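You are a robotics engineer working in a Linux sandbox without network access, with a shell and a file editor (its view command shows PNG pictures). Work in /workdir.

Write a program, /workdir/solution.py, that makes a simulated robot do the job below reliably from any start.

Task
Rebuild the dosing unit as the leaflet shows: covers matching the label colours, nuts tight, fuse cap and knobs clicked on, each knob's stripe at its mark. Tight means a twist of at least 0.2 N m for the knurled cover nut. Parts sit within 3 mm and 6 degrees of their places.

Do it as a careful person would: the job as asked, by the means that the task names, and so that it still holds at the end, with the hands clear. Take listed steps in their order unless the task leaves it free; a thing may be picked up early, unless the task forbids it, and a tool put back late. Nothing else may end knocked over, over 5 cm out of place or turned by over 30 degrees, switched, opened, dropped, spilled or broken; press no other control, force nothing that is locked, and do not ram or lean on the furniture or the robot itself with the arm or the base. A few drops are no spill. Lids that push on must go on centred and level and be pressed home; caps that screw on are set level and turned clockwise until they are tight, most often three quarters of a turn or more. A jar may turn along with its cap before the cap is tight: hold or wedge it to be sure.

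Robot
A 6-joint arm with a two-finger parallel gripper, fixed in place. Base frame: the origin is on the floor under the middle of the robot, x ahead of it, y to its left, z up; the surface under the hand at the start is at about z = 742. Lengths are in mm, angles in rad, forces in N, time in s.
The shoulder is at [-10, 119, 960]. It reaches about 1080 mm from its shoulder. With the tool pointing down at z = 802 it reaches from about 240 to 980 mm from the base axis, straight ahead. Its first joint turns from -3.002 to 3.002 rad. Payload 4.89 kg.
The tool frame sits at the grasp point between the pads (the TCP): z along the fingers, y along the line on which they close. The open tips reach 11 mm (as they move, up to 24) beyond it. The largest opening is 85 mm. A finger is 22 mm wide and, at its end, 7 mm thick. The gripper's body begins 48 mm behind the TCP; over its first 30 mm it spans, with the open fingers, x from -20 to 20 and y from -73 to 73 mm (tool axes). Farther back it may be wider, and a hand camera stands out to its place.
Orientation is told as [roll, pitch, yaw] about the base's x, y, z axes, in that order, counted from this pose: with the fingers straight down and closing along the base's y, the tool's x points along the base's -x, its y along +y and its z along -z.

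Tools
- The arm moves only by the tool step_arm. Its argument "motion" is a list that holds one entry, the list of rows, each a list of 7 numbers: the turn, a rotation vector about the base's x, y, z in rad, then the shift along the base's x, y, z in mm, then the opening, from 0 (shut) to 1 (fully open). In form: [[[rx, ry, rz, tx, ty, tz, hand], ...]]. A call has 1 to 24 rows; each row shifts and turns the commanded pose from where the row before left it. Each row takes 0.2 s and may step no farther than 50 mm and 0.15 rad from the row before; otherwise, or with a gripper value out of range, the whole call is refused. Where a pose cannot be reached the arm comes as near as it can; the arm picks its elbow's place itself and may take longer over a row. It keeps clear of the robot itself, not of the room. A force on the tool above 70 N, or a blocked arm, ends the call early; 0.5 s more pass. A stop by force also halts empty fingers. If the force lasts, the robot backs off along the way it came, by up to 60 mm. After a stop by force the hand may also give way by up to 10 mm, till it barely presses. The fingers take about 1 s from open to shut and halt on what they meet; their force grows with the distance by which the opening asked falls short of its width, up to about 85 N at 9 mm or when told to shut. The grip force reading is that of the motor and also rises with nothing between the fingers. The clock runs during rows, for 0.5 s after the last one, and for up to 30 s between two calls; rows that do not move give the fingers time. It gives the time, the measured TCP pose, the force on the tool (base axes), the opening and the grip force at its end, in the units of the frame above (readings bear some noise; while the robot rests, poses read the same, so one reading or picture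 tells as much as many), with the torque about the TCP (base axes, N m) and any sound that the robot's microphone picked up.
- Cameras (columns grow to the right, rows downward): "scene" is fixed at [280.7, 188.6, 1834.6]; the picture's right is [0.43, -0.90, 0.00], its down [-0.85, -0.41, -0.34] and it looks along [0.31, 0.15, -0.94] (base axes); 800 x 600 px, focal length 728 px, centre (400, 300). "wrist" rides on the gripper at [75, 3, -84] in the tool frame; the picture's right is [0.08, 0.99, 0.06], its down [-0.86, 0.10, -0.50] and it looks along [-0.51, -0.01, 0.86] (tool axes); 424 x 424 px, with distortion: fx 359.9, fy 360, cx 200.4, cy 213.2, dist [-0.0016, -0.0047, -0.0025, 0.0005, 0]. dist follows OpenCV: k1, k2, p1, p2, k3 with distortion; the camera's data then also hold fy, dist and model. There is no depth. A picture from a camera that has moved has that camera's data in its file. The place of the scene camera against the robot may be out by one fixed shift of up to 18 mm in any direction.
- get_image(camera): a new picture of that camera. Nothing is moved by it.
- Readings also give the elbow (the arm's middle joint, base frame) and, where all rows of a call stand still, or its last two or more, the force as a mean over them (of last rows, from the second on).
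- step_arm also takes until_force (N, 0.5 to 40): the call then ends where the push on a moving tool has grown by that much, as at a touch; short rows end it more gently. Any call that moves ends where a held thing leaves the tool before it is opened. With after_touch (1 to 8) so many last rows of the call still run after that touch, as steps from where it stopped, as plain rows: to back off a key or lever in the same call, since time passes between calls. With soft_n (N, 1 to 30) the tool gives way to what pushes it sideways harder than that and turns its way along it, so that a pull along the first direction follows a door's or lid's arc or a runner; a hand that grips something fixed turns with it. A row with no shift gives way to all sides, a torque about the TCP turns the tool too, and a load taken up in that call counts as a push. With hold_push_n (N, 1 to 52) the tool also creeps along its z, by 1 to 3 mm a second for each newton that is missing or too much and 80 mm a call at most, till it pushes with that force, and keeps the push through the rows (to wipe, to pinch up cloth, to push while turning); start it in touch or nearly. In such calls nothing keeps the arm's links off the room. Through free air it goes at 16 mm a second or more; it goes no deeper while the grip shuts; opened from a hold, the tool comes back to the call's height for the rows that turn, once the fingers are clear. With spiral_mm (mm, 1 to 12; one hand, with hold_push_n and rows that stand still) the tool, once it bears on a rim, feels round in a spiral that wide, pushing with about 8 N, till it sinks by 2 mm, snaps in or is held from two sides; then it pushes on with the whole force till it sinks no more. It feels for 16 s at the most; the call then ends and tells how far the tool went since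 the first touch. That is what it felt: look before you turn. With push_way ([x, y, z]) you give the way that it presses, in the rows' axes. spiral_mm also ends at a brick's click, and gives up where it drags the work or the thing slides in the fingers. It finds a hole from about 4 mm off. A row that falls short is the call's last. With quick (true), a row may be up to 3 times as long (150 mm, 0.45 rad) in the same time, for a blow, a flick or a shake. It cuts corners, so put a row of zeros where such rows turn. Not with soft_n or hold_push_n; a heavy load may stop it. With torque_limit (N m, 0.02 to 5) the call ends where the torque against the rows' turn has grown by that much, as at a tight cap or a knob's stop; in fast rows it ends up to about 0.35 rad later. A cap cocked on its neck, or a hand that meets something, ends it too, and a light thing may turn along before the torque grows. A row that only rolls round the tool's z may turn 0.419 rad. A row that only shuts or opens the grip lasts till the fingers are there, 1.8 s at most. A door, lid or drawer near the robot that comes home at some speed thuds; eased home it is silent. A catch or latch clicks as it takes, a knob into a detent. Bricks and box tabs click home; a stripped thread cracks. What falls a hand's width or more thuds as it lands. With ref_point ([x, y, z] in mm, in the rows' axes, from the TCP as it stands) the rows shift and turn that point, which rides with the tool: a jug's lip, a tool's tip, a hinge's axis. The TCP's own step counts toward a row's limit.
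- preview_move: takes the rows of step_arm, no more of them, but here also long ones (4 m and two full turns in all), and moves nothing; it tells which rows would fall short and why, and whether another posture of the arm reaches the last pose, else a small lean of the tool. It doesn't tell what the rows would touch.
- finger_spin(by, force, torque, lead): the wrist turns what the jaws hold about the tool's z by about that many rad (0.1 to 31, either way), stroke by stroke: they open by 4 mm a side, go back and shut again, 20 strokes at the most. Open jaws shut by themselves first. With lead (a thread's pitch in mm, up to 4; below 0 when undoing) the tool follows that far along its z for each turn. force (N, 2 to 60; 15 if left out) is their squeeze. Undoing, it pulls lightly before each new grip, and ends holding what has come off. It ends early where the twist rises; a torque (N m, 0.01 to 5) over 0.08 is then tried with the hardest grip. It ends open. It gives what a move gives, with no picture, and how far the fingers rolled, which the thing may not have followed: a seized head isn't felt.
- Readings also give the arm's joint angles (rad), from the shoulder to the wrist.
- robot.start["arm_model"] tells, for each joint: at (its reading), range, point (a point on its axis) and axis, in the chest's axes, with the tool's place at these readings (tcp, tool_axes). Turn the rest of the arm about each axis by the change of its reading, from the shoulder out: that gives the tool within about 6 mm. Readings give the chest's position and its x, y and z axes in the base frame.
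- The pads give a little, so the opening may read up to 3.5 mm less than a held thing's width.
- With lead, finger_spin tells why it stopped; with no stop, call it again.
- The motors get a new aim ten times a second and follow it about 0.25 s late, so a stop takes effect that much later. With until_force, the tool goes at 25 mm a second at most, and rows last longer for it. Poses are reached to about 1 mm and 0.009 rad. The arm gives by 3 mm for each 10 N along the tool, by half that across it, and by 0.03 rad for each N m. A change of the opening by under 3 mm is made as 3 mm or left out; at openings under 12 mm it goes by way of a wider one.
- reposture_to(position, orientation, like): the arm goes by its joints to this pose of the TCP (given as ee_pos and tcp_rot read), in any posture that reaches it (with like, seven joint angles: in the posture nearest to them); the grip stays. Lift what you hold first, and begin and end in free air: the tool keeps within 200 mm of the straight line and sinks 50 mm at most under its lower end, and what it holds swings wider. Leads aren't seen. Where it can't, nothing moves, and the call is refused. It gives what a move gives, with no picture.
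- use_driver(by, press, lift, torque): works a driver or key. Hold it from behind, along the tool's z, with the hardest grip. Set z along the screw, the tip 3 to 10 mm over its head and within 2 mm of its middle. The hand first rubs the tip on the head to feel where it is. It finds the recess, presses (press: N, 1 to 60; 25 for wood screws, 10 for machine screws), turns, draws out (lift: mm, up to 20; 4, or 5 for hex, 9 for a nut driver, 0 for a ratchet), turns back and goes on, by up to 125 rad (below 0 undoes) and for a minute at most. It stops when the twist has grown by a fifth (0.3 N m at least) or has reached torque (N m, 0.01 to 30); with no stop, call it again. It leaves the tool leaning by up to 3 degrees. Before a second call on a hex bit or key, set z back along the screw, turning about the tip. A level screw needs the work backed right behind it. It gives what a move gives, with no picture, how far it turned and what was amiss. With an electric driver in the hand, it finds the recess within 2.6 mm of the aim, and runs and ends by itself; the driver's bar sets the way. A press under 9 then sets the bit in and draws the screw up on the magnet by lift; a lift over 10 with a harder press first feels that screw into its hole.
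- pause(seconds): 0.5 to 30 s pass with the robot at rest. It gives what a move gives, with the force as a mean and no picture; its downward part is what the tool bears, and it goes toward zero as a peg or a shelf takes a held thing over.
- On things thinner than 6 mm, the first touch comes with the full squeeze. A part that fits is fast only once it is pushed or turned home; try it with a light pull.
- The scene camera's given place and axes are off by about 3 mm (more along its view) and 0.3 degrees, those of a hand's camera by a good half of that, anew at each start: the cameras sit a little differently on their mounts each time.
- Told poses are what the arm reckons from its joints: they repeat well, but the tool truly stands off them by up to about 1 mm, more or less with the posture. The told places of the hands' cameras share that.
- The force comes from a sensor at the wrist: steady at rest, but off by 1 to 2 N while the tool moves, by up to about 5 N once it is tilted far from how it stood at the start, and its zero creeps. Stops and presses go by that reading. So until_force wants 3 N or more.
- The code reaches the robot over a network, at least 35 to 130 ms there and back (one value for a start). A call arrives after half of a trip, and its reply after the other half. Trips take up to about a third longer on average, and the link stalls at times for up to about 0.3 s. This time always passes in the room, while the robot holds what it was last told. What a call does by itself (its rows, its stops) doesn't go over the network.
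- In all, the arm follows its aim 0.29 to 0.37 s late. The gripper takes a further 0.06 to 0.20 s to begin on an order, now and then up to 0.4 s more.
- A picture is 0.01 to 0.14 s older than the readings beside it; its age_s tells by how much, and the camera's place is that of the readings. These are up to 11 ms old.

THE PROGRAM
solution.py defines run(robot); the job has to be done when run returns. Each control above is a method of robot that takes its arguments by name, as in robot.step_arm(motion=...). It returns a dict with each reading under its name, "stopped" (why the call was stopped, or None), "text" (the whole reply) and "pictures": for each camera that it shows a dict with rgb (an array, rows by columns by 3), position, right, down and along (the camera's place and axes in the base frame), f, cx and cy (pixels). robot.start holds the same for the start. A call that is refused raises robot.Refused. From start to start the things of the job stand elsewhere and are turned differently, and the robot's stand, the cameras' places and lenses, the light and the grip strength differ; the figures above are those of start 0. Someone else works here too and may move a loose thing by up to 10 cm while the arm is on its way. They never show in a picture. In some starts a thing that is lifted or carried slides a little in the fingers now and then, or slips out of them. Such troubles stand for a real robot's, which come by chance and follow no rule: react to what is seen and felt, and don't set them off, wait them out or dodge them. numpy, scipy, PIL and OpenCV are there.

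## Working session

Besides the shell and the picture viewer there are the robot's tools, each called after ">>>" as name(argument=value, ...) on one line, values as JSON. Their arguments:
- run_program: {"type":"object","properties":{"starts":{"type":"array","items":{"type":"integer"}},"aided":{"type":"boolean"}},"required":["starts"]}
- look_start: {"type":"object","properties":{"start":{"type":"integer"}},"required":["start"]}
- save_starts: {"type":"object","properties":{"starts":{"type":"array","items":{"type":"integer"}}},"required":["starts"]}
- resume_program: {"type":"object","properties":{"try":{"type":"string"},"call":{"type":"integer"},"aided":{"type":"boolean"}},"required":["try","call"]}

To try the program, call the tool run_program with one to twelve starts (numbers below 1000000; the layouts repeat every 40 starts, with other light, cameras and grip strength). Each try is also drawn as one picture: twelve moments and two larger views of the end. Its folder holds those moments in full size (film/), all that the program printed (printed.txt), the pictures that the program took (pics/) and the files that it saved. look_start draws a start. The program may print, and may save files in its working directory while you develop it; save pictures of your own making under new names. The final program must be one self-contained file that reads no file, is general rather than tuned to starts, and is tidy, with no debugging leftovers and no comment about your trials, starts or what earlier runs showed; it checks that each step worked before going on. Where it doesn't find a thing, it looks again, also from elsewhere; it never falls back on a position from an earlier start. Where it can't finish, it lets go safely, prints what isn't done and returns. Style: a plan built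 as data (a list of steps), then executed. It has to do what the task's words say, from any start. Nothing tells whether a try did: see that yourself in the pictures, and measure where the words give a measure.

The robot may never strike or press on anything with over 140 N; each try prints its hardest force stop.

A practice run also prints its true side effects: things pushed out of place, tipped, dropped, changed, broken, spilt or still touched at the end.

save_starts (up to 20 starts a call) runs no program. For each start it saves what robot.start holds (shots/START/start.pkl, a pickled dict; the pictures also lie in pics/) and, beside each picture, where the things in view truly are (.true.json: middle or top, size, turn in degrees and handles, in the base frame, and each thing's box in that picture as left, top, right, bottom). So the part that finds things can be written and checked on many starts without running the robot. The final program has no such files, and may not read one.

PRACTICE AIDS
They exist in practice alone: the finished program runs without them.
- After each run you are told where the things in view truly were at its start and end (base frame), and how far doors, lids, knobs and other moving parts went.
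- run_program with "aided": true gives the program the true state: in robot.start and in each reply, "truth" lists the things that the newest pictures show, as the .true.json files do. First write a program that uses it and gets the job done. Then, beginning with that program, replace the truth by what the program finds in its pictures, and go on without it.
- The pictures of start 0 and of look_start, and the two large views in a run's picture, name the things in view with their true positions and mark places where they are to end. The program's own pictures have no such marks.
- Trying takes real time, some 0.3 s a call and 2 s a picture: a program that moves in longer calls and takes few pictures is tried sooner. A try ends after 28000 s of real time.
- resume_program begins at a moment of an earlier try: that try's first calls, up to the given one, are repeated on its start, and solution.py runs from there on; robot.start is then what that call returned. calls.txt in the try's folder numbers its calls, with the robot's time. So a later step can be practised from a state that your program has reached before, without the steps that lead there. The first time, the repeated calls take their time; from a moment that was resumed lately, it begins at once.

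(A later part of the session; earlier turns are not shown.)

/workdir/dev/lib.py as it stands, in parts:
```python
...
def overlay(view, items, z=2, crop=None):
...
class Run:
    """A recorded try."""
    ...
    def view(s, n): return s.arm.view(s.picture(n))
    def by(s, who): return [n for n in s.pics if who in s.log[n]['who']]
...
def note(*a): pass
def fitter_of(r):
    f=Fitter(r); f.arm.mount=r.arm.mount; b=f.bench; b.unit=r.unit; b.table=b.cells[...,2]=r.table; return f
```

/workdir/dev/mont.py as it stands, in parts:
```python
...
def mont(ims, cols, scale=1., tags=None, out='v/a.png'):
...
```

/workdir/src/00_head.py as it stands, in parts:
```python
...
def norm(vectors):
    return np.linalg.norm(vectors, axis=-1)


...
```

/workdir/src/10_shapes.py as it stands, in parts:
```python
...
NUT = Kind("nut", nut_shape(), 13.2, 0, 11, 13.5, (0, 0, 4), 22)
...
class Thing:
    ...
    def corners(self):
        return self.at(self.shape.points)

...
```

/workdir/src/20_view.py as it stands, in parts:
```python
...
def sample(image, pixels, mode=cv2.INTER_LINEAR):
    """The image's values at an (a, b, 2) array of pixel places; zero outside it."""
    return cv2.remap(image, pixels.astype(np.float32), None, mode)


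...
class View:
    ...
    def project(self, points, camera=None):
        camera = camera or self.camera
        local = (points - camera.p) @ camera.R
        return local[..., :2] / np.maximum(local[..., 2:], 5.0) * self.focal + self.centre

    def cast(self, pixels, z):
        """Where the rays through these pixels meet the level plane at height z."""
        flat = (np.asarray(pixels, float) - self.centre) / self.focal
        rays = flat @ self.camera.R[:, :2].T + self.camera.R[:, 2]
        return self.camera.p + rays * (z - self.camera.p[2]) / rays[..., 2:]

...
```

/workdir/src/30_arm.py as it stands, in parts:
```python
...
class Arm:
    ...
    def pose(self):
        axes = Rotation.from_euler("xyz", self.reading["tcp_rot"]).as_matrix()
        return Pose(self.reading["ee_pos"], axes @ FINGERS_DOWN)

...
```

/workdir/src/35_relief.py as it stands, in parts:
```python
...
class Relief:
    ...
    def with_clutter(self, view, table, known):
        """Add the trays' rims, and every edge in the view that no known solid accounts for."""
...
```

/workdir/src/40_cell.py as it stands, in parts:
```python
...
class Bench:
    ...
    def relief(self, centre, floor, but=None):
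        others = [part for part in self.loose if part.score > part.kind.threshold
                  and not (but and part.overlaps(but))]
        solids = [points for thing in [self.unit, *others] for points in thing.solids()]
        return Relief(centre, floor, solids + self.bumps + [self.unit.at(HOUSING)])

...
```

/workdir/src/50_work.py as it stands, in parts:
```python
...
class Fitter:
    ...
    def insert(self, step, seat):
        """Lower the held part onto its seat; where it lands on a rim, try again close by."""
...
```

```bash
cd /workdir && cat src/50_work.py src/60_plan.py dev/wrap.py build.sh
```

```text
# ---------------------------------------------------------------------------------- grasps

LEANS = np.radians([-60, -50, -40, -32, -20, 0, 20, 32, 40, 50, 60])
NUT_TORQUE = 0.3
HEIGHT_TOLERANCE = 2.2
SIDE_STEPS = [radius * heading(angle) for radius, count in ((1.2, 6), (2.2, 10))
              for angle in all_turns(1, 360 / count)]


@dataclass(frozen=True)
class Grasp:
    tool: Pose          # in the part's frame
    width: float
    lean: float
    cost: float

    @property
    def opening(self):
        return min(self.width + 9, FULLY_OPEN)


def grasps(part, leans=(0.0,)):
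    """The ways to take a part with the jaws closing level, leaning about the line they close on."""
    kind, yaw = part.kind, part.pose.yaw
    if not part.upright:
        tips = part.at([0, 0, max(kind.height / 2, 15)])
        tips[2] = max(tips[2] - 7, part.corners[:, 2].min() + 1.2)
        holds = [(tips, bearing(part.pose.R[:, 2]), kind.width, 0)]
    elif kind is not TUBE:
        holds = [(part.at(kind.hold), angle, kind.width, 0) for angle in all_turns(2, 10)]
    else:
        holds = [(part.at(kind.hold), yaw, kind.width, 0)]
        if any(leans):
            holds += [(part.at(np.add(kind.hold, [x, 0, 0])), yaw, kind.width, 1.5) for x in (-20, 20)]
            holds += [(part.at(kind.hold), yaw + np.pi / 2, BRIDGE_LENGTH, 0),
                      (part.at([0, -5, 1.5]), yaw + np.pi / 2, 60.2, 8)]
    for (tips, yaw, width, cost), flip, lean in product(holds, (0, np.pi), leans):
        width *= part.scale
        tool = tool_pose(tips + UP * 12, yaw + flip, lean * heading(yaw + np.pi / 2))
        depth = (12 - 11 * abs(np.sin(lean))) / np.cos(lean) - tip_reach(width)
        yield Grasp(part.pose.inverse() @ tool @ Pose([0, 0, depth]), width, lean, cost)


def alike(kind):
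    """The turns about its axis that leave a part as it was."""
    return [Pose(R=yawed(angle)) for angle in all_turns(1, 360 / (kind.fold or 24))]


# ------------------------------------------------------------------------------ handling

class Fitter:
    def __init__(self, robot):
        self.robot, self.arm = robot, Arm(robot)
        self.bench = Bench(robot, self.arm)

    def seat(self, step):
        unit = self.bench.unit
        return Pose(unit.at(step.seat.p), unit.pose.R @ step.seat.R)

    def seats(self, step):
        return [self.seat(step) @ spin for spin in alike(step.kind)]

    def merit(self, tool, opening, *reliefs):
        """How well the hand fits at this pose; minus infinity if it cannot get there."""
        if not (self.arm.reaches(tool) and self.arm.reaches(tool.shifted(45 * UP))):
            return -np.inf
        gaps = np.array([relief.clearance(tool, opening) for relief in reliefs])
        return (4 * np.sum(np.sqrt(np.clip(gaps, 0, 9)) + np.minimum(gaps, 0))
                + min(self.bench.arm_headroom(tool), 0) - 0.4 * self.arm.posture(tool)[2] ** 2)

    def choose_grasp(self, part, view, goals, leans=(0.0,)):
        """The best grasp and, of the goal poses, the one to bring the part to with it."""
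        bench = self.bench
        known = bench.relief(part.middle, part.corners[:, 2].min() - 0.5, but=part)
        solids = [points for thing in [part, *bench.loose] for points in thing.solids()]
        cluttered = known.with_clutter(view.without(bench.unit.at(UNIT_BULK)), bench.table, solids)
        there = bench.relief(goals[0].p, bench.table, but=part)
        takes = []
        for grasp in grasps(part, leans):
            lean = max(abs(grasp.lean), norm(yaw_and_lean(goals[0] @ grasp.tool)[1]))
            if lean < 1.1:
                merit = self.merit(part.pose @ grasp.tool, grasp.opening, known, cluttered)
                takes.append((merit - 3 * lean - grasp.cost, grasp))
        options = [(merit + self.merit(goal @ grasp.tool, grasp.opening, there), grasp, goal)
                   for merit, grasp in sorted(takes, key=lambda take: -take[0])[:36] for goal in goals]
        merit, grasp, goal = max(options, key=lambda option: option[0], default=(-np.inf, None, None))
        if np.isfinite(merit): print("grasp", round(merit, 1), "lean", grasp.lean, "gaps", [round(float(r.clearance(t @ grasp.tool, grasp.opening)), 1) for r, t in ((known, part.pose), (cluttered, part.pose), (there, goal))])  # DEV
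        return (grasp, goal) if np.isfinite(merit) else None

    def pick(self, part, view, grasp):
        arm, bench = self.arm, self.bench
        bench.loose = [other for other in bench.loose if not other.overlaps(part)] + [part]
        self.bench.fly(part.pose @ grasp.tool @ Pose([0, 0, -45]), max(grasp.opening, 50))
        close = arm.view()
        seen = fit([close], part, spans=(8, 6, 4, 3, 2))[0]
        if part.kind is HUB and part.upright:
            seen = with_rollers_found([view, close], seen)
        print("pregrasp", round(seen.score, 2), seen.pose.p - part.pose.p, np.degrees(wrap(seen.pose.yaw - part.pose.yaw)).round(1))  # DEV
        note("pregrasp", seen)  # DEV
        if seen.score < 0.35:
            raise Setback(f"the {part.kind.name} is no longer where it was")
        tool = seen.pose @ grasp.tool
        arm.travel(tool @ Pose([0, 0, -28]), opening=grasp.opening, pace=10, rest=2)
        if not arm.move(tool, pace=5, until_force=8) and norm(arm.pose.p - tool.p) > 2.5:
            bench.bumps += [arm.pose(box(-9, 9, y - 3, y + 3, 18, 24))
                            for y in (-arm.width / 2 - 4, arm.width / 2 + 4)]
            raise Setback(f"the fingers met something beside the {part.kind.name}")
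        arm.grip(0)
        if not -4 < arm.width - grasp.width < 2:
            arm.grip(grasp.opening)
            raise Setback(f"the fingers missed the {part.kind.name}")
        bench.loose.remove(part)
        in_hand = arm.pose.inverse() @ seen.pose
        in_hand.p[1] = grasp.tool.inverse().p[1]
        arm.held = replace(seen, pose=in_hand, ground="unknown")

    def let_go(self):
        """Open the fingers and draw them back off the part."""
        arm = self.arm
        arm.ease_off()
        self.left = arm.pose, arm.held, arm.width
        arm.held = None
        arm.grip(arm.width + 9)
        arm.travel(arm.pose @ Pose([0, 0, -38]), pace=10)

    def set_down(self, goal):
        """Stand the held part on the table at this pose."""
        arm = self.arm
        tool = goal @ arm.held.pose.inverse()
        self.bench.fly(tool.shifted(20 * UP))
        arm.travel(tool.shifted(10 * UP), pace=5, rest=1)
        arm.move(tool.shifted(-6 * UP), pace=1.5, until_force=4)
        print("set down at", arm.pose.p - tool.p)  # DEV
        self.bench.loose.append(replace(arm.load, score=1.0))
        self.let_go()

    def restand(self, part):
        """Fetch a part that lies on its side or too far off, and stand it up within easy reach."""
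        spot = self.bench.free_spot(part.middle)
        part, view = self.bench.locate(part.kind)
        goals = [Pose(spot, yawed(angle)) for angle in all_turns(1, 20)]
        choice = self.choose_grasp(part, view, goals, LEANS)
        if not choice:
            raise Setback(f"the {part.kind.name} is out of reach")
        self.pick(part, view, choice[0])
        self.set_down(choice[1])

    def take(self, step):
        """Pick up a part for the step in a way that lets it go onto its seat."""
        for _ in range(3):
            part, view = self.bench.locate(step.kind)
            choice = part.upright and self.choose_grasp(part, view, self.seats(step))
            if choice:
                return self.pick(part, view, choice[0])
            self.restand(part)
        raise Setback(f"the {step.kind.name} could not be stood up within reach")

    def measure_load(self, view):
        """Find the held part in the picture.

        A shift towards the camera looks much like a slide out of the fingers; a small one is
        taken for the former, a large one for the latter.
        """
        load, frame = self.arm.load, view.tool.R
        spin, yaws = (0.1, (0, -0.07, 0.07)) if load.kind.fold in (1, 2) else (0.0, (0,))
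        sliding = freedom((0.1, 1, 5), (0, 0, spin), frame=frame)
        fits = [fit([view], load.moved(-drop * UP, yaw), sliding, (6, 4, 3, 2))[0]
                for drop, yaw in product((0, -3, 3, 6, 9, 12), yaws)]
        found = max(fits, key=lambda part: part.score - 0.01 * norm(part.pose.p - load.pose.p))
        print("slide fits", [(round(h.score, 2), round((load.pose.p - h.pose.p)[2], 1)) for h in fits[::len(yaws)]])  # DEV
        if abs(found.pose.p[2] - load.pose.p[2]) < 2:
            found = replace(found, pose=found.pose.raised_to(load.pose.p[2]))
        found = fit([view], found, freedom((2, 1, 0), (0, 0, spin), frame=frame), (5, 4, 3, 2))[0]
        print("held", round(found.score, 2), (found.pose.p - load.pose.p) @ frame, np.degrees(wrap(found.pose.yaw - load.pose.yaw)).round(1))  # DEV
        if found.score > 0.35:
            self.arm.held = replace(found, pose=view.tool.inverse() @ found.pose)

    def line_up(self, step):
        """Hover over the seat, measure it and the held part, and turn the part to match it."""
        arm, bench = self.arm, self.bench
        hover = UP * (step.joint.rim + 16)
        for _ in range(3):
            around = bench.relief(self.seat(step).p, bench.table)
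            tools = [seat @ arm.held.pose.inverse() for seat in self.seats(step)]
            best = np.argmax([self.merit(tool, arm.width + 9, around) for tool in tools])
            self.bench.fly(tools[best].shifted(hover))
            view = arm.view()
            self.measure_load(view)
            unit = fit([arm.past_load(view)], bench.unit, freedom((3, 3, 0), (0, 0, 0.01)),
                       (10, 8, 6, 4, 3, 2))[0]
            print("unit", round(unit.score, 2), unit.at(step.seat.p) - self.seat(step).p, np.degrees(wrap(unit.pose.yaw - bench.unit.pose.yaw)).round(2))  # DEV
            note("hover", arm.load, unit)  # DEV
            if unit.score > 0.37:
                bench.unit = unit
                seat = self.seats(step)[best]
                if step.kind.fold and abs(wrap(seat.yaw - arm.load.pose.yaw)) * step.kind.radius > 0.4:
                    arm.travel((seat @ arm.held.pose.inverse()).shifted(hover), rest=2)
                return seat
            bench.find_unit()
        raise Setback("the seat could not be made out")

    def insert(self, step, seat):
        """Lower the held part onto its seat; where it lands on a rim, try again close by."""
        arm, joint, scale = self.arm, step.joint, self.bench.unit.scale
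        arm.sounds = ""
        tries = [(0 * UP, twist) for twist in (0, *joint.twists)] + [(aside, 0) for aside in SIDE_STEPS]
        gap, twisted = joint.rim * scale + 1, 0
        for aside, twist in tries:
            aim = Pose(seat.p + aside + UP * (gap + 4), yawed(twist) @ seat.R)
            rise = UP * (aim.p - arm.load.pose.p)
            if twist != twisted:
                arm.travel(arm.pose.shifted(rise), aim @ arm.held.pose.inverse(), pace=3, rest=2)
                rise, twisted = 0 * UP, twist
            arm.shift(rise, aim.p - arm.load.pose.p, pace=4, rest=1)
            self.check_load()
            trim = aim.p - UP - arm.load.pose.p
            for force in joint.pushes:
                arm.shift(trim, trim - UP * (gap + 4 + 0.6 * force), pace=2.5, until_force=force)
                self.check_load()
                gap, trim = arm.load.pose.p[2] - seat.p[2], -UP
                print("touch at", arm.load.pose.p - seat.p, np.degrees(wrap(arm.load.pose.yaw - seat.yaw)).round(1), arm.force)  # DEV
                if gap < joint.inside * scale:
                    return
                if gap > joint.rim * scale - 0.6:
                    break
        raise Setback(f"the {step.kind.name} did not go in")

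    def check_load(self):
        if self.arm.width < 4:
            raise Setback(f"the {self.arm.held.kind.name} slipped out of the fingers")

    def excess(self, step):
        """How far the finger tips are from the top of the seated part."""
        top = np.multiply([*step.kind.hold[:2], step.kind.height], self.bench.unit.scale)
        return self.arm.tips - self.seat(step)(top)

    def feel_top(self, step):
        """Touch the part on its seat with the shut finger tips; return how much too high it stands."""
        arm = self.arm
        if arm.opening:
            arm.grip(0)
        else:
            arm.ease_off()
            arm.shift(4 * UP, pace=4)
        offset = self.excess(step)
        arm.shift(-at_height(offset, 0), -offset - 9 * UP, pace=3, until_force=10)
        print("top at", round(self.excess(step)[2], 1), arm.sounds)  # DEV
        return self.excess(step)[2]

    def check_height(self, step):
        excess = self.feel_top(step)
        if abs(excess) > HEIGHT_TOLERANCE:
            raise Setback(f"the {step.kind.name} stands {excess:.0f} mm off its height")

    def press(self, forces, done):
        """Press on with each of the forces in turn, until `done()` holds."""
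        arm = self.arm
        for force in forces:
            if done():
                break
            if force <= 52:
                arm.move(rest=8, hold_push_n=force)
            else:
                arm.shift(-UP * np.clip(0.4 * (force - arm.force[2]), 0, 5), pace=1.5, rest=3)
            print("pressed", force, arm.force, arm.tips, arm.sounds)  # DEV

    def lay(self, step):
        """Let go of the part, and press it home if it stands proud."""
        self.let_go()
        if abs(self.feel_top(step)) > HEIGHT_TOLERANCE / 2:
            self.press(step.joint.presses, lambda: self.excess(step)[2] < 0.3)
            self.check_height(step)

    def click(self, step):
        """Let go of the part and press it until it is heard to snap on."""
        arm = self.arm
        self.let_go()
        if not -HEIGHT_TOLERANCE < self.feel_top(step) < step.joint.inside:
            raise Setback(f"the {step.kind.name} does not sit on its seat")
        self.press(step.joint.presses, lambda: "snap" in arm.sounds)
        if "snap" not in arm.sounds:
            raise Setback(f"the {step.kind.name} did not click on")
        self.check_height(step)

    def screw(self, step):
        """Run the nut down its stud and tighten it."""
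        arm = self.arm
        self.let_go()
        yaw = yaw_and_lean(arm.pose)[0]
        for _ in range(4):
            start = tool_pose(self.seat(step).p + UP * (5 + tip_reach(NUT.width)), yaw)
            arm.travel(start.shifted(16 * UP), opening=NUT.width + 10, pace=10, rest=1)
            arm.travel(arm.pose.shifted(start.p - arm.pose.p), pace=4, until_force=8)
            if DEV_SKIP_SPIN(step): arm.travel(arm.pose.shifted(30 * UP)); return  # DEV
            arm.record(self.robot.finger_spin(by=24, force=30, torque=NUT_TORQUE, lead=1.0))
            arm.opening, yaw = arm.width, yaw_and_lean(arm.pose)[0]
            print("spun", self.seat(step).inverse()(arm.pose([0, 0, tip_reach(21)])))  # DEV
            if "torque" in str(arm.reading["stopped"]):
                arm.travel(arm.pose.shifted(20 * UP), pace=10)
                return self.check_height(step)
        raise Setback("the nut did not come tight")

    def check(self, step):
        arm, bench = self.arm, self.bench
        if step.kind is KNOB:
            arm.travel(arm.pose.shifted(15 * UP))
            arm.travel(arm.pose.shifted(25 * UP), opening=FULLY_OPEN, rest=5)
            view = arm.view()
            part = Thing(step.kind, self.seat(step), bench.unit.scale)
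            seen = fit([view], part, freedom((3, 3, 0), (0, 0, 0.1)), (8, 6, 4, 3, 2))[0]
            print("check", round(seen.score, 2), seen.pose.p - part.pose.p, np.degrees(wrap(seen.pose.yaw - part.pose.yaw)).round(1))  # DEV
            note("check", seen)  # DEV
        solids = [(step.seat(points), paint) for points, paint in step.kind.shape.solids]
        bench.unit = replace(bench.unit, shape=Shape(bench.unit.shape.solids + solids))

    def take_back(self):
        """Grip the part again where it was let go, if it is still there."""
        arm, (tool, part, width) = self.arm, self.left
        self.bench.fly(tool.shifted(35 * UP), width + 12)
        if arm.move(arm.pose.shifted(tool.p - arm.pose.p), pace=4, until_force=8):
            arm.grip(0)
            arm.held = part

    def recover(self):
        """After a setback: find out whether a part is still held, and lift the hand clear."""
        arm = self.arm
        arm.ease_off()
        if arm.held:
            arm.grip(0)
            if arm.width < 4:
                print("LOST at", arm.load.pose.p)  # DEV
                self.bench.loose.append(replace(arm.load, pose=arm.load.pose.raised_to(self.bench.table), score=1.0))
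                arm.held = None
        arm.move(arm.within_reach(arm.pose.shifted(40 * UP)), pace=10)

    def perform(self, step):
        print("=====", step.kind.name, step.seat.p)  # DEV
        for _ in range(4):
            try:
                if not self.arm.held:
                    self.take(step)
                self.insert(step, self.line_up(step))
                try:
                    step.joint.fasten(self, step)
                except Setback as setback:
                    print(f"SETBACK! {setback}")
                    self.recover()
                self.check(step)
                return
            except Setback as setback:
                print(f"SETBACK {setback}")
                self.recover()
        raise Setback("it failed four times")
# ------------------------------------------------------------------------------------ plan

@dataclass(frozen=True)
class Joint:
    """How a part goes onto its seat."""
    rim: float              # this far above its seat, a part that is set off centre comes to a stop
    inside: float           # from this far above its seat on, it is guided and can be let go
    fasten: callable = Fitter.lay
    pushes: tuple = (12,)   # forces with which it is set in while held
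    presses: tuple = (25,)  # and with which it is then pressed home
    twists: tuple = ()      # turns to try if it does not go in


PUSH_FIT = (25, 40, 52, 52, 58, 62)
IN_TRACK = Joint(16, 6.5)
ON_SHAFT = Joint(12, 7.5, twists=(0.09, -0.09, 0.18, -0.18))
OVER_STUDS = Joint(16, 9)
THREAD = Joint(11, 7.8, Fitter.screw, pushes=(10,))
IN_HOLDER = Joint(23, 20.3, pushes=(8, 20), presses=PUSH_FIT)
CAP_CATCH = Joint(25, 6, Fitter.click, presses=PUSH_FIT)
KNOB_CATCH = Joint(10, 6, Fitter.click, presses=PUSH_FIT)


@dataclass(frozen=True)
class Step:
    kind: Kind
    seat: Pose          # in the unit's frame
    joint: Joint


def make_plan(colours):
    """The leaflet's steps, given the label colour of each bay."""
    return [
        *(Step(TUBE, Pose([bay, PUMP_Y, 0]), IN_TRACK) for bay in BAYS),
        *(Step(HUB, Pose([bay, PUMP_Y, 0]), ON_SHAFT) for bay in BAYS),
        *(Step(COVERS[colour], Pose([bay, PUMP_Y, 16], yawed(STUD_ANGLE)), OVER_STUDS)
          for bay, colour in zip(BAYS, colours)),
        *(Step(NUT, Pose([*stud_place(bay, side), 21]), THREAD) for bay in BAYS for side in (-1, 1)),
        Step(FUSE, Pose([HOLDER_X, KNOB_Y, 0]), IN_HOLDER),
        Step(CAP, Pose([HOLDER_X, KNOB_Y, 13.5]), CAP_CATCH),
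        *(Step(KNOB, Pose([bay, KNOB_Y, 0]), KNOB_CATCH) for bay in BAYS),
    ]


def label_colours(views, unit):
    """The colour of each bay's label."""
    spots = np.array([[x, LABEL_Y + y, 0] for x in range(-30, 31, 2) for y in (-5, 0, 5)])
    labels = [np.vstack([view.colours(points)[view.shows(points)] for view in views])
              for points in (unit.at(spots + [bay, 0, 0]) for bay in BAYS)]
    return max(permutations(COVERS), key=lambda colours: sum(
        may_be(seen, [PAINT_NAMES.index(colour)]).mean() for seen, colour in zip(labels, colours)))


def run(robot):
    fitter = Fitter(robot)
    fitter.bench.find_unit()
    views = fitter.bench.calibrate()
    plan = make_plan(label_colours(views, fitter.bench.unit))
    try:
        for step in plan:
            fitter.perform(step)
        print("ALL DONE")
    except Setback as setback:
        print("FAILED", setback)
    fitter.bench.look(fitter.bench.unit.pose.p, 330, pitch=0.3)
import pickle as _pk, time as _tm, traceback as _tb
np.set_printoptions(precision=2, suppress=True, linewidth=200, legacy='1.25')
_KNOWN = {'time_s','ee_pos','tcp_rot','contact_force','moment','width','grasp_force','stopped','text','pictures','joint angles','elbow','chest position','chest axes','truth','arm_model',"joints allow a turn about the tool's z of",'mean force'}
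class _Rec:
    def __init__(s, r): s.r = r; s.start = r.start; s.Refused = r.Refused; s.n = 0; s.log = [dict(n=0, call='start', kw={}, reply=s.slim(r.start))]
    def slim(s, r):
        d = {k: v for k, v in r.items() if k != 'pictures'}
        d['pictures'] = {c: {k: v for k, v in p.items() if k != 'rgb'} for c, p in (r.get('pictures') or {}).items()}
        return d
    def __getattr__(s, name):
        def call(**kw):
            r = getattr(s.r, name)(**kw); s.n += 1
            who = [f.name for f in _tb.extract_stack()[:-1] if f.name not in ('move', 'travel', 'run', '_run', '<module>', 'picture', 'view', '<listcomp>', '<genexpr>')][-2:]
            s.log.append(dict(n=s.n, call=name, kw=kw, who=who, reply=s.slim(r)))
            if 'ee_pos' in r:
                print(f"  #{s.n} {'/'.join(who)} {name if name != 'step_arm' else len(kw['motion'][0])} { {k: v for k, v in kw.items() if k != 'motion'} or ''} t{r['time_s']} {r['ee_pos']} {r['tcp_rot']} F{r['contact_force']} Mz{r['moment'][2]} w{r['width']}/{r['grasp_force']}", {k: str(v).replace("the force on the tool changed by as much as was asked; the commanded pose now lies on the row's line, as far along as the tool got", 'TOUCH') for k, v in r.items() if k not in _KNOWN} or '')
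            else: print(f"  #{s.n} {'/'.join(who)} {name}")
            return r
        return call
NOTES = []; _R = []
def note(tag, *things): NOTES.append((tag, _R[0].n, [(t.kind.name, t.pose.p, t.pose.R, t.scale, t.ground, t.score, t.shape.solids if t.kind is UNIT else None) for t in things]))
_run = run
def run(robot):
    rec = _Rec(robot); t0 = _tm.time(); _R[:] = [rec]
    try: _run(rec)
    finally:
        _pk.dump(dict(log=rec.log, notes=NOTES), open('log.pkl', 'wb')); print('real', round(_tm.time() - t0), 'cpu', round(_tm.process_time()))
        print('\n' * 1 + ' ' * 2600)
NOTES = []
def DEV_SKIP_SPIN(step): return step.seat.p[0] < 100
#!/bin/bash
# build.sh [extra files...]: join src/*.py and the extras into solution.py; with no extras, lines marked DEV are dropped
cd /workdir; python3 - "$@" <<'PY'
import glob, sys
s='\n\n\n'.join(open(f).read().strip('\n') for f in sorted(glob.glob('src/*.py'))+sys.argv[1:])+'\n'
if len(sys.argv)==1: s=''.join(l for l in s.splitlines(True) if '# DEV' not in l)
open('solution.py','w').write(s)
PY
python3 -m py_compile solution.py
```

```bash
cd /workdir && cat dev/show.sh dev/notes.py dev/lib.py dev/events.py dev/tr.py dev/mont.py dev/ed.py; ls runs | tail -12; ls runs/016_start1004
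```

```text
#!/bin/bash
# show.sh run [pattern of call lines to keep]
grep -v '^ *$' runs/$1/printed.txt | awk -v p="${2:-NOTHING}" '!/^  #/ || $0 ~ p' | sed -E 's/perform\///; s/ t[0-9.]+ \[[^]]*\] \[[^]]*\]//' | cut -c1-${3:-330}
from lib import *
# notes.py run tags [index expr] [zoom] [crop] [cols]
r=Run('runs/'+sys.argv[1]); L=[(n,t,tag) for tag in sys.argv[2].split(',') for n,t in noted(r,tag)]; L.sort(key=lambda x:x[0])
if len(sys.argv)>3 and sys.argv[3]: L=[x for x in L if eval(sys.argv[3],dict(n=x[0],k=x[1][0].kind.name,s=x[1][0].score))]
z=float(sys.argv[4]) if len(sys.argv)>4 else 1; crop=int(sys.argv[5]) if len(sys.argv)>5 else 0
mont([overlay(r.view(n),t,z,crop or None) for n,t,_ in L],int(sys.argv[6]) if len(sys.argv)>6 else 4,1,[f'{n} {tag} {t[0].score:.2f}' for n,t,tag in L])
import glob, pickle, sys, json
for f in sorted(glob.glob('/workdir/src/*.py')): exec(compile(open(f).read(), f, 'exec'))
sys.path.insert(0, '/workdir/dev')
from mont import mont
np.set_printoptions(precision=2, suppress=True, linewidth=170, legacy='1.25')
def shot_view(s, fix=Pose()):
    if 'dist' not in s['pic']: return View(s['pic'], camera_pose(s['pic']))
    tool = Pose(s['ee'], Rotation.from_euler('xyz', s['rot']).as_matrix() @ FINGERS_DOWN)
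    return View(s['pic'], camera_pose(s['pic']) @ fix, tool, s['width'])
def overlay(view, items, z=2, crop=None):
    im = cv2.resize(np.clip(view.rgb, 0, 255).astype(np.uint8), None, fx=z, fy=z, interpolation=cv2.INTER_CUBIC)
    fr = cv2.resize(view.free, None, fx=z, fy=z, interpolation=cv2.INTER_NEAREST)
    im[cv2.morphologyEx(fr, cv2.MORPH_GRADIENT, np.ones((2, 2), np.uint8)) > 0] = (0, 255, 255)
    for t in items:
        o = trace(view, t)
        for p in (view.project(t.at(o.points(t.shape))) + .5) * z - .5:
            cv2.circle(im, tuple(np.round(p * 16).astype(int)), 12, (255, 0, 255), -1, cv2.LINE_AA, 4)
    if crop:
        c = (view.project(items[0].at(items[0].shape.points.mean(0))) * z).astype(int); r = int(crop * z)
        im = np.pad(im, ((r, r), (r, r), (0, 0))); c = np.clip(c, 0, view.free.shape[0] * z)
        im = im[int(c[1]):int(c[1]) + 2 * r, int(c[0]):int(c[0]) + 2 * r]
    return im
def fit_dims(views, make, dims, poses, scale, free_pose, cam=False, ground='unknown', spans=(6, 4, 3, 2, 2, 1.5, 1.5), fixed=()):
    """poses: list of (pose, [view idx])"""
    from scipy.optimize import least_squares
    keys = [k for k in dims if k not in fixed]; x = np.r_[[dims[k] for k in keys], np.zeros(6 + 6 * len(poses))]; x0 = x.copy(); n = len(keys)
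    sig = np.r_[np.full(n, 3.), np.array([3, 3, 3, .005, .005, .005]) * (1 if cam else 1e-4), np.concatenate([np.maximum(f, 1e-6) for f in free_pose])]
    def unpack(x): return make(**{**dims, **dict(zip(keys, x[:n]))}), Pose().nudged(x[n:n + 6]), [p.nudged(x[n + 6 + 6 * i:n + 12 + 6 * i]) for i, (p, _) in enumerate(poses)]
    base = [v.camera for v in views]
    for span in spans:
        sh, fix, ps = unpack(x); D = []
        for i, (_, idx) in enumerate(poses):
            for j in idx:
                v = views[j]; v.camera = base[j] @ fix
                o = trace(v, Thing(UNIT, ps[i], scale, ground, shape=sh)); pl = v.project(ps[i](o.points(sh) * scale))
                off, st = find_edges(v, o, pl, span)
                D.append((i, j, o, pl + o.normals * off[:, None], np.sqrt(np.clip(st / 15, 0, 1) * o.lengths / 4)))
        def res(y):
            x = x0 + y * sig; sh, fix, ps = unpack(x)
            return np.concatenate([w * ((views[j].project(ps[i](o.points(sh) * scale), base[j] @ fix) - t) * o.normals).sum(1) for i, j, o, t, w in D] + [y * .5])
        r = least_squares(res, (x - x0) / sig, loss='cauchy', f_scale=span / 4, diff_step=None, max_nfev=8); x = x0 + r.x * sig
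    sh, fix, ps = unpack(x)
    for v, b in zip(views, base): v.camera = b @ fix
    print('rms', np.sqrt(np.mean(r.fun ** 2)), {k: round(float(v), 2) for k, v in zip(keys, x)}, 'fix', x[n:n + 6] * [1, 1, 1, 1e3, 1e3, 1e3], [(p.p, np.degrees(p.yaw).round(2)) for p in ps])
    return sh, fix, ps
class Run:
    """A recorded try."""
    def __init__(s, d):
        s.dir = d; D = pickle.load(open(d + '/log.pkl', 'rb')); s.log, s.notes = D['log'], D['notes']
        s.start = s.reply(0); s.arm = Arm(s); s.pics = []; w = 85
        for e in s.log:
            w = e['reply'].get('width', w)
            if e['n'] and 'wrist' in e['reply']['pictures']: s.pics.append(e['n']); e['width'] = w
        for n in s.notes:
            if n[0] == 'calib':
                s.arm.mount = Pose(n[1], n[2]); s.unit = Thing(UNIT, Pose(n[3], n[4]), n[5], 'deck'); s.scale = n[5]; s.table = n[3][2] - 60 * n[5]
        s.truth = s.start.get('truth')
    def reply(s, n):
        r = dict(s.log[n]['reply']); out = {}
        for c, p in r['pictures'].items():
            k = sum(c in e['reply']['pictures'] for e in s.log[:n]); f = sorted(glob.glob(f'{s.dir}/pics/*_{c}.png'), key=lambda f: int(f.split('/')[-1].split('_')[0]))[k]
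            assert norm(np.array(json.load(open(f[:-3] + 'json'))['position']) - p['position']) < .2, (n, f)
            out[c] = dict(p, rgb=cv2.imread(f)[..., ::-1])
        r['pictures'] = out
        return r
    def picture(s, n): return dict(s.reply(n)['pictures']['wrist'], width=s.log[n].get('width', 85))
    def view(s, n): return s.arm.view(s.picture(n))
    def by(s, who): return [n for n in s.pics if who in s.log[n]['who']]
NAMES = {'cream squeeze tube': TUBE, 'orange roller hub': HUB, 'red pump cover': COVERS['red'], 'blue pump cover': COVERS['blue'], 'yellow pump cover': COVERS['yellow'], 'ceramic fuse': FUSE, 'knurled cover nut': NUT, 'black speed knob': KNOB}
def kind_of(name): return NAMES.get(name) or (CAP if 'fuse cap' in name else None)
def all_truth(r, upto=10**9):
    T = []
    for e in r.log[:upto]:
        for t in e['reply'].get('truth') or []:
            if kind_of(t['name']) and not any(norm(np.subtract(t['centre'], u['centre'])) < 5 for u in T): T.append(t)
    return T
KINDS = {k.name: k for k in (UNIT, TUBE, HUB, *COVERS.values(), NUT, FUSE, CAP, KNOB)}
def noted(r, tag): return [(n[1], [Thing(KINDS[k], Pose(p, R), s, g, sc, Shape(so) if so else None) for k, p, R, s, g, sc, so in n[2]]) for n in r.notes if n[0] == tag]
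NOTES = []
def note(*a): pass
def fitter_of(r):
    f=Fitter(r); f.arm.mount=r.arm.mount; b=f.bench; b.unit=r.unit; b.table=b.cells[...,2]=r.table; return f
from lib import *
for d in sorted(glob.glob('runs/'+sys.argv[1]+'*')):
    r=Run(d); A=r.arm; prev=None; out=[]; calls=0; pp=None
    for e in r.log[1:]:
        R=e['reply']
        if 'ee_pos' not in R: continue
        A.reading=R; cur=None
        if R['grasp_force']>20 and R['width']>4:
            T=[t for t in R['truth'] if kind_of(t['name'])]
            t=min(T,key=lambda t:norm((np.subtract(t['centre'],A.pose([0,0,25])))*[.4,.4,1]),default=None)
            if t and norm(A.pose.inverse()(t['centre'])[:2])<(45 if 'tube' in t['name'] else 6): cur=(t['name'],A.pose.inverse()(t['centre']),t['tilt'])
        if cur and prev and cur[0]==prev[0] and e['who'][-1] in('fly','recover'):
            calls+=1; dd=cur[1]-prev[1]
            if 1.6<norm(dd)<20: out.append(f"#{e['n']} {cur[0][-5:]} {dd.round(1)} tilt{prev[2]}>{cur[2]}")
        if R['stopped'] and 'left the tool' in R['stopped']: out.append(f"#{e['n']} OUT")
        prev=cur
    print(d[5:],calls,*out)
from lib import *
# tr.py run first last name-fragments
r=Run('runs/'+sys.argv[1]); p=None; keys=sys.argv[4].split(',')
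for e in r.log[int(sys.argv[2]):int(sys.argv[3])+1]:
    R=e['reply']
    if 'ee_pos' not in R: continue
    p=R['ee_pos']; T=[min([t for t in R['truth'] if k in t['name']],key=lambda t:norm(np.subtract(t['centre'],p)),default=None) for k in keys]
    print(e['n'],e['who'][-1][:7],*[f'{k[:5]}{v}' for k,v in e['kw'].items() if k!='motion'],*p,'r',*np.degrees(R['tcp_rot']).round(1),'F',*np.round(R['contact_force']).astype(int),'w',R['width'],R.get('heard',''),'STOP' if R['stopped'] else '','|',*[' '.join(str(int(x)) for x in t['centre']+[t['yaw'],t['tilt']])+' |' for t in T if t])
import sys, pickle, cv2, numpy as np
def mont(ims, cols, scale=1., tags=None, out='v/a.png'):
    L = []
    for i, m in enumerate(ims):
        m = cv2.resize(np.ascontiguousarray(m), None, fx=scale, fy=scale, interpolation=cv2.INTER_CUBIC if scale > 1 else cv2.INTER_AREA)
        if tags: cv2.putText(m, str(tags[i]), (4, 16), 0, .55, (255, 0, 255), 1, cv2.LINE_AA)
        L.append(m)
    h = max(m.shape[0] for m in L); w = max(m.shape[1] for m in L)
    L = [np.pad(m, ((0, h - m.shape[0]), (0, w - m.shape[1]), (0, 0))) for m in L]
    while len(L) % cols: L.append(np.zeros_like(L[0]))
    cv2.imwrite(out, np.vstack([np.hstack(L[r:r + cols]) for r in range(0, len(L), cols)])[..., ::-1])
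if __name__ == '__main__':
    S = pickle.load(open(sys.argv[1] + '/shots.pkl', 'rb'))
    idx = eval(sys.argv[2]); cols = int(sys.argv[3]); sc = float(sys.argv[4])
    crop = eval(sys.argv[6]) if len(sys.argv) > 6 else (0, 0, 2000, 2000)
    mont([S[i]['pic']['rgb'][crop[1]:crop[3], crop[0]:crop[2]] for i in idx], cols, sc, [f"{i} {S[i]['tag']}" for i in idx], sys.argv[5] if len(sys.argv) > 5 else 'v/a.png')
def sub(f, a, b):
    f = F(f); s=open(f).read(); assert s.count(a)==1, (f,a,s.count(a)); open(f,'w').write(s.replace(a,b))
def between(f, a, b, new):
    f = F(f); s=open(f).read(); assert s.count(a)==1, (f,a,s.count(a)); i=s.index(a); j=s.index(b,i+1) if b else len(s); open(f,'w').write(s[:i]+new+s[j:])
def F(f):
    import glob
    return glob.glob(f'/workdir/src/{f:02d}_*')[0] if isinstance(f,int) else f
014_start1004
014_start1015
014_start1037
015_start1015
016_start1002
016_start1004
016_start1008
016_start1010
016_start1015
016_start1028
016_start1032
016_start1037
calls.txt
film
film.png
log.pkl
pics
printed.txt
solution.py
```

```bash
cd /workdir && python3 dev/events.py 016 2>&1 | cut -c1-200 | head -40; grep -n "=====\|SETBACK\|^grasp\|^pregrasp\|^locate" runs/016_start1004/printed.txt | tail -28 | cut -c1-220
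```

```text
016_start1002 18
016_start1004 10 #65  tube [-1.1  0.2  5.9] tilt0>0
016_start1008 2
016_start1010 17 #136 cover [-1.1 -0.2  3.7] tilt0>2
016_start1015 17 #52  tube [1.2 0.4 2.5] tilt0>3
016_start1028 22
016_start1032 19
016_start1037 17 #243 r nut [-0.  -0.3 -2.4] tilt0>0
231:locate yellow cover 0.66 [622.39 773.72 752.87] [(0.72, array([621.75, 774.01, 752.87]))]
242:locate yellow cover 0.72 [621.75 774.01 752.87] [(0.73, array([621.6 , 774.12, 752.87]))]
243:grasp 33.5 lean -0.3490658503988659 gaps [50.0, 20.2, 50.0]
246:pregrasp 0.71 [ 0.22 -0.22  0.  ] -0.0
259:locate yellow cover 1.0 [709.89 360.4  748.74] [(0.87, array([707.96, 358.71, 748.87]))]
260:grasp 33.7 lean 0.0 gaps [50.0, 49.0, 6.4]
263:pregrasp 0.75 [0.54 0.16 0.  ] 0.1
280:===== nut [-135.84   53.     21.  ]
283:locate nut 0.88 [548.07  91.2  752.87] [(0.88, array([548.11,  90.36, 752.87]))]
284:grasp 35.6 lean 0.0 gaps [26.9, 26.9, 8.6]
287:pregrasp 0.87 [0.16 0.07 0.  ] -1.0
304:===== nut [-56.16   7.    21.  ]
307:locate nut 0.86 [482.48  65.78 752.87] [(0.85, array([482.51,  65.43, 752.87]))]
308:grasp 8.7 lean 0.0 gaps [50.0, -3.7, 8.3]
311:pregrasp 0.81 [0.27 0.1  0.  ] 0.2
314:SETBACK the fingers met something beside the nut
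319:locate nut 0.85 [482.51  65.43 752.87] [(0.84, array([482.88,  65.3 , 752.87]))]
320:grasp 5.6 lean 0.0 gaps [3.8, -3.3, 8.6]
323:pregrasp 0.77 [-0.08  0.37  0.  ] -0.3
326:SETBACK the fingers met something beside the nut
331:locate nut 0.84 [482.88  65.3  752.87] [(0.85, array([482.71,  65.59, 752.87]))]
332:grasp -19.1 lean 0.0 gaps [-3.8, -3.8, 8.3]
335:pregrasp 0.84 [0.12 0.01 0.  ] 1.2
338:SETBACK the fingers met something beside the nut
343:locate nut 0.85 [482.71  65.59 752.87] [(0.86, array([482.83,  65.44, 752.87]))]
344:grasp -20.7 lean 0.0 gaps [-3.8, -4.2, 8.5]
347:pregrasp 0.8 [-0.07  0.12  0.  ] 1.1
350:SETBACK the fingers met something beside the nut
```

```bash
cd /workdir && sed -n 304,330p runs/016_start1004/printed.txt | cut -c1-260; python3 - <<'E'
import sys; sys.path.insert(0,'dev')
from lib import *
r=Run('runs/016_start1004')
P=[n for n in r.pics if n>195][:6]; print(P)
mont([overlay(r.view(n),[],1) for n in P[:3]],3,1,P[:3])
print([ (t['name'],t['centre']) for t in r.log[P[1]-1]['reply']['truth'] if 'nut' in t['name'] or 'tray' in t['name']], r.table)
E
```

```text
===== nut [-56.16   7.    21.  ]
  #205 look/fly 12  t412.8 [480.7, 63.9, 904.7] [0.002, 0.007, 0.158] F[-0.4, 0.2, 0.5] Mz0.0 w85.1/0.1 
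  #206 locate/look get_image
locate nut 0.86 [482.48  65.78 752.87] [(0.85, array([482.51,  65.43, 752.87]))]
grasp 8.7 lean 0.0 gaps [50.0, -3.7, 8.3]
  #207 pick/fly 6  t418.6 [482.6, 65.5, 825.8] [0.0, -0.001, -0.178] F[0.4, 0.2, 0.6] Mz0.02 w50.4/0.0 
  #208 take/pick get_image
pregrasp 0.81 [0.27 0.1  0.  ] 0.2
  #209 take/pick 4  t420.2 [482.5, 65.4, 809.5] [0.002, -0.004, -0.17] F[0.0, -0.3, 0.7] Mz0.02 w32.4/0.0 
  #210 take/pick 6 {'until_force': 8} t422.3 [483.1, 65.2, 786.4] [-0.007, 0.002, -0.17] F[0.0, 0.7, 1.2] Mz0.02 w32.0/0.1 {'stopped in row 6': 'TOUCH'}
SETBACK the fingers met something beside the nut
  #211 perform/recover 5  t424.1 [482.0, 65.4, 826.2] [-0.004, -0.001, -0.169] F[0.0, -0.3, 0.0] Mz-0.01 w32.4/0.2 
  #212 look/fly 2  t425.2 [482.1, 65.5, 891.3] [-0.004, -0.001, -0.169] F[0.7, 0.0, 0.0] Mz0.0 w32.4/0.1 
  #213 look/fly 5  t427.8 [480.6, 63.9, 904.0] [0.004, 0.003, 0.155] F[-0.1, -0.1, -0.2] Mz-0.01 w85.1/0.0 
  #214 locate/look get_image
locate nut 0.85 [482.51  65.43 752.87] [(0.84, array([482.88,  65.3 , 752.87]))]
grasp 5.6 lean 0.0 gaps [3.8, -3.3, 8.6]
  #215 pick/fly 16  t435.4 [482.2, 65.0, 826.9] [-0.005, 0.0, -1.571] F[0.4, 0.1, 1.1] Mz0.02 w50.4/0.1 
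  #216 take/pick get_image
pregrasp 0.77 [-0.08  0.37  0.  ] -0.3
  #217 take/pick 4  t437.0 [483.2, 65.8, 808.9] [0.003, -0.005, -1.58] F[0.4, 0.0, 1.0] Mz0.02 w32.4/0.1 
  #218 take/pick 6 {'until_force': 8} t439.1 [483.5, 65.8, 786.5] [-0.005, 0.002, -1.569] F[-0.6, 0.9, 0.9] Mz0.01 w32.4/0.5 {'stopped in row 6': 'TOUCH'}
SETBACK the fingers met something beside the nut
  #219 perform/recover 5  t440.8 [483.1, 65.8, 826.2] [-0.003, 0.0, -1.571] F[0.2, 0.2, 0.2] Mz-0.01 w32.4/0.1 
  #220 look/fly 2  t442.0 [482.8, 65.8, 891.8] [-0.003, 0.0, -1.571] F[0.1, 0.2, 0.4] Mz0.0 w32.4/0.1 
  #221 look/fly 15  t446.5 [480.4, 63.2, 903.7] [0.002, 0.002, 0.152] F[-0.1, 0.2, -0.1] Mz-0.01 w85.1/0.0 
  #222 locate/look get_image
[197, 206, 208, 214, 216, 222]
[('knurled cover nut', [424.0, 716.0, 760.0]), ('knurled cover nut', [389.0, 645.0, 760.0]), ('knurled cover nut', [401.0, 593.0, 760.0]), ('knurled cover nut', [549.0, 197.0, 760.0])] 748.8734498186748
```

View /workdir/v/a.png

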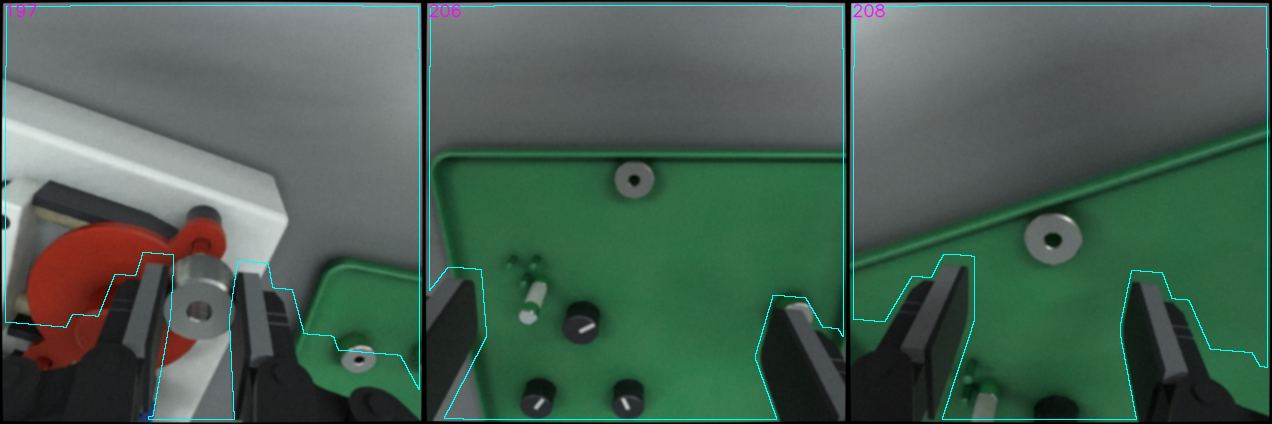

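```bash
cd /workdir && python3 - <<'E'
import sys; sys.path.insert(0,'dev')
from lib import *
r=Run('runs/016_start1004'); f=fitter_of(r); b=f.bench
v=r.view(206); P=b.note(v); part=min([p for p in P if p.kind is NUT],key=lambda p:norm(p.pose.p[:2]-[482,65]))
known=b.relief(part.middle, part.corners[:,2].min()-.5,but=part)
solids=[p for t in [part,*b.loose] for p in t.solids()]
c=known.with_clutter(v,b.table,solids)
ticks=np.arange(341); grid=c.corner+np.dstack([*np.meshgrid(ticks,ticks),0*c.heights]); grid[...,2]=b.table+14
im=sample(v.rgb,v.project(grid)).clip(0,255).astype(np.uint8)
im2=im.copy(); im2[c.heights>5]=im2[c.heights>5]//2+np.uint8([120,0,0])
mont([im[120:220,120:220],im2[120:220,120:220]],2,4)
print(r.scale)
E
```

```text
1.0533097029085847
```

View /workdir/v/a.png

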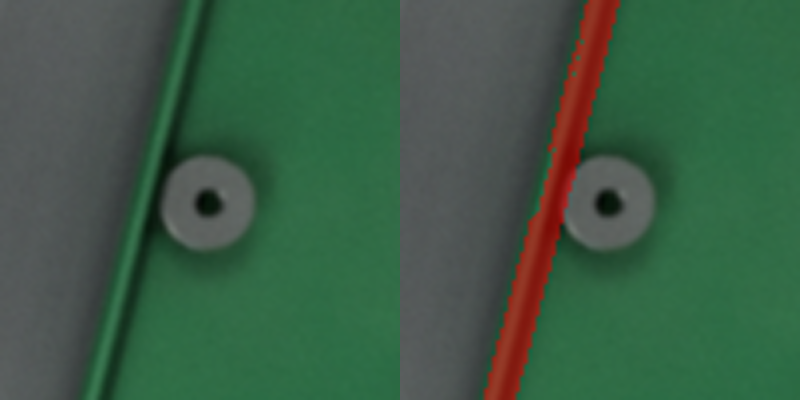

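```bash
cd /workdir && dev/show.sh 016_start1008 NOTHING 200 | head -40; python3 - <<'E'
import sys; sys.path.insert(0,'dev')
from lib import *
ims=[];tags=[]
for d in ('1008','1037'):
    r=Run('runs/016_start'+d)
    P=r.by('free_spot'); print(d,len(P),P[:12])
    print([r.view(n).cast(r.view(n).centre-[0,29],r.table)[:2].round().astype(int).tolist() for n in P[:12]])
    for n in P[2:6]: ims.append(overlay(r.view(n),[],1)); tags.append(n)
mont(ims,4,.6,tags)
E
```

```text
unit (0.8974451080237831, array([638.43, 200.56, 801.05]), 1.0090584414919452)
unit (0.9242502423980031, array([636.61, 199.98, 805.1 ]), 0.9968183315837664)
calib 0.8842799976564746 [636.78 200.39 802.21] 1.0125686654905945 [ 1.29 -1.19 -3.32] [-0.54 -3.05 13.46]
calib 0.81124177575865 [636.67 200.21 801.89] 1.0120880885380246 [-0.17  0.21  0.52] [  1.11   1.67 -11.07]
===== tube [-96.  30.   0.]
locate tube 0.89 [729.12 579.4  745.17] [(0.9, array([728.47, 578.93, 745.17]))]
locate tube 0.9 [728.47 578.93 745.17] [(0.9, array([728.14, 578.53, 745.17]))]
grasp 34.8 lean 0.3490658503988659 gaps [46.3, 46.3, 49.8]
pregrasp 0.79 [0.47 0.06 0.  ] 0.0
set down at [0.26 0.06 0.5 ]
locate tube 1.0 [470.16 440.22 741.67] []
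locate tube 0.9 [876.78 406.9  745.17] [(0.88, array([877.69, 407.71, 745.17]))]
locate tube 0.88 [877.69 407.71 745.17] [(0.88, array([877.64, 407.74, 745.17]))]
grasp 34.6 lean 0.3490658503988659 gaps [50.0, 50.0, 50.0]
pregrasp 0.72 [-0.17 -0.43  0.  ] 0.0
set down at [-0.66 -0.17  0.2 ]
locate tube 1.0 [379.34 309.96 741.27] []
locate tube 0.89 [866.15 549.09 745.17] [(0.87, array([865.97, 549.39, 745.17]))]
SETBACK there is no free place to set a part down
locate tube 0.87 [865.97 549.39 745.17] [(0.87, array([865.99, 549.32, 745.17]))]
SETBACK there is no free place to set a part down
locate tube 0.87 [865.99 549.32 745.17] [(0.88, array([865.67, 549.08, 745.17]))]
SETBACK there is no free place to set a part down
locate tube 0.88 [865.67 549.08 745.17] [(0.86, array([865.94, 549.64, 745.17]))]
SETBACK there is no free place to set a part down
FAILED it failed four times
real 413 cpu 146
1008 36 [24, 45, 47, 49, 71, 73, 75, 77, 79, 81, 83, 85]
[[472, 443], [832, -29], [591, -101], [381, 312], [841, 51], [841, 50], [841, 50], [840, 50], [840, 52], [843, 49], [840, 50], [841, 52]]
1037 34 [133, 135, 318, 320, 322, 324, 326, 328, 330, 332, 337, 339]
[[770, 349], [290, 549], [620, 110], [549, 89], [549, 88], [549, 92], [549, 89], [547, 89], [550, 90], [548, 90], [549, 90], [549, 90]]
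```

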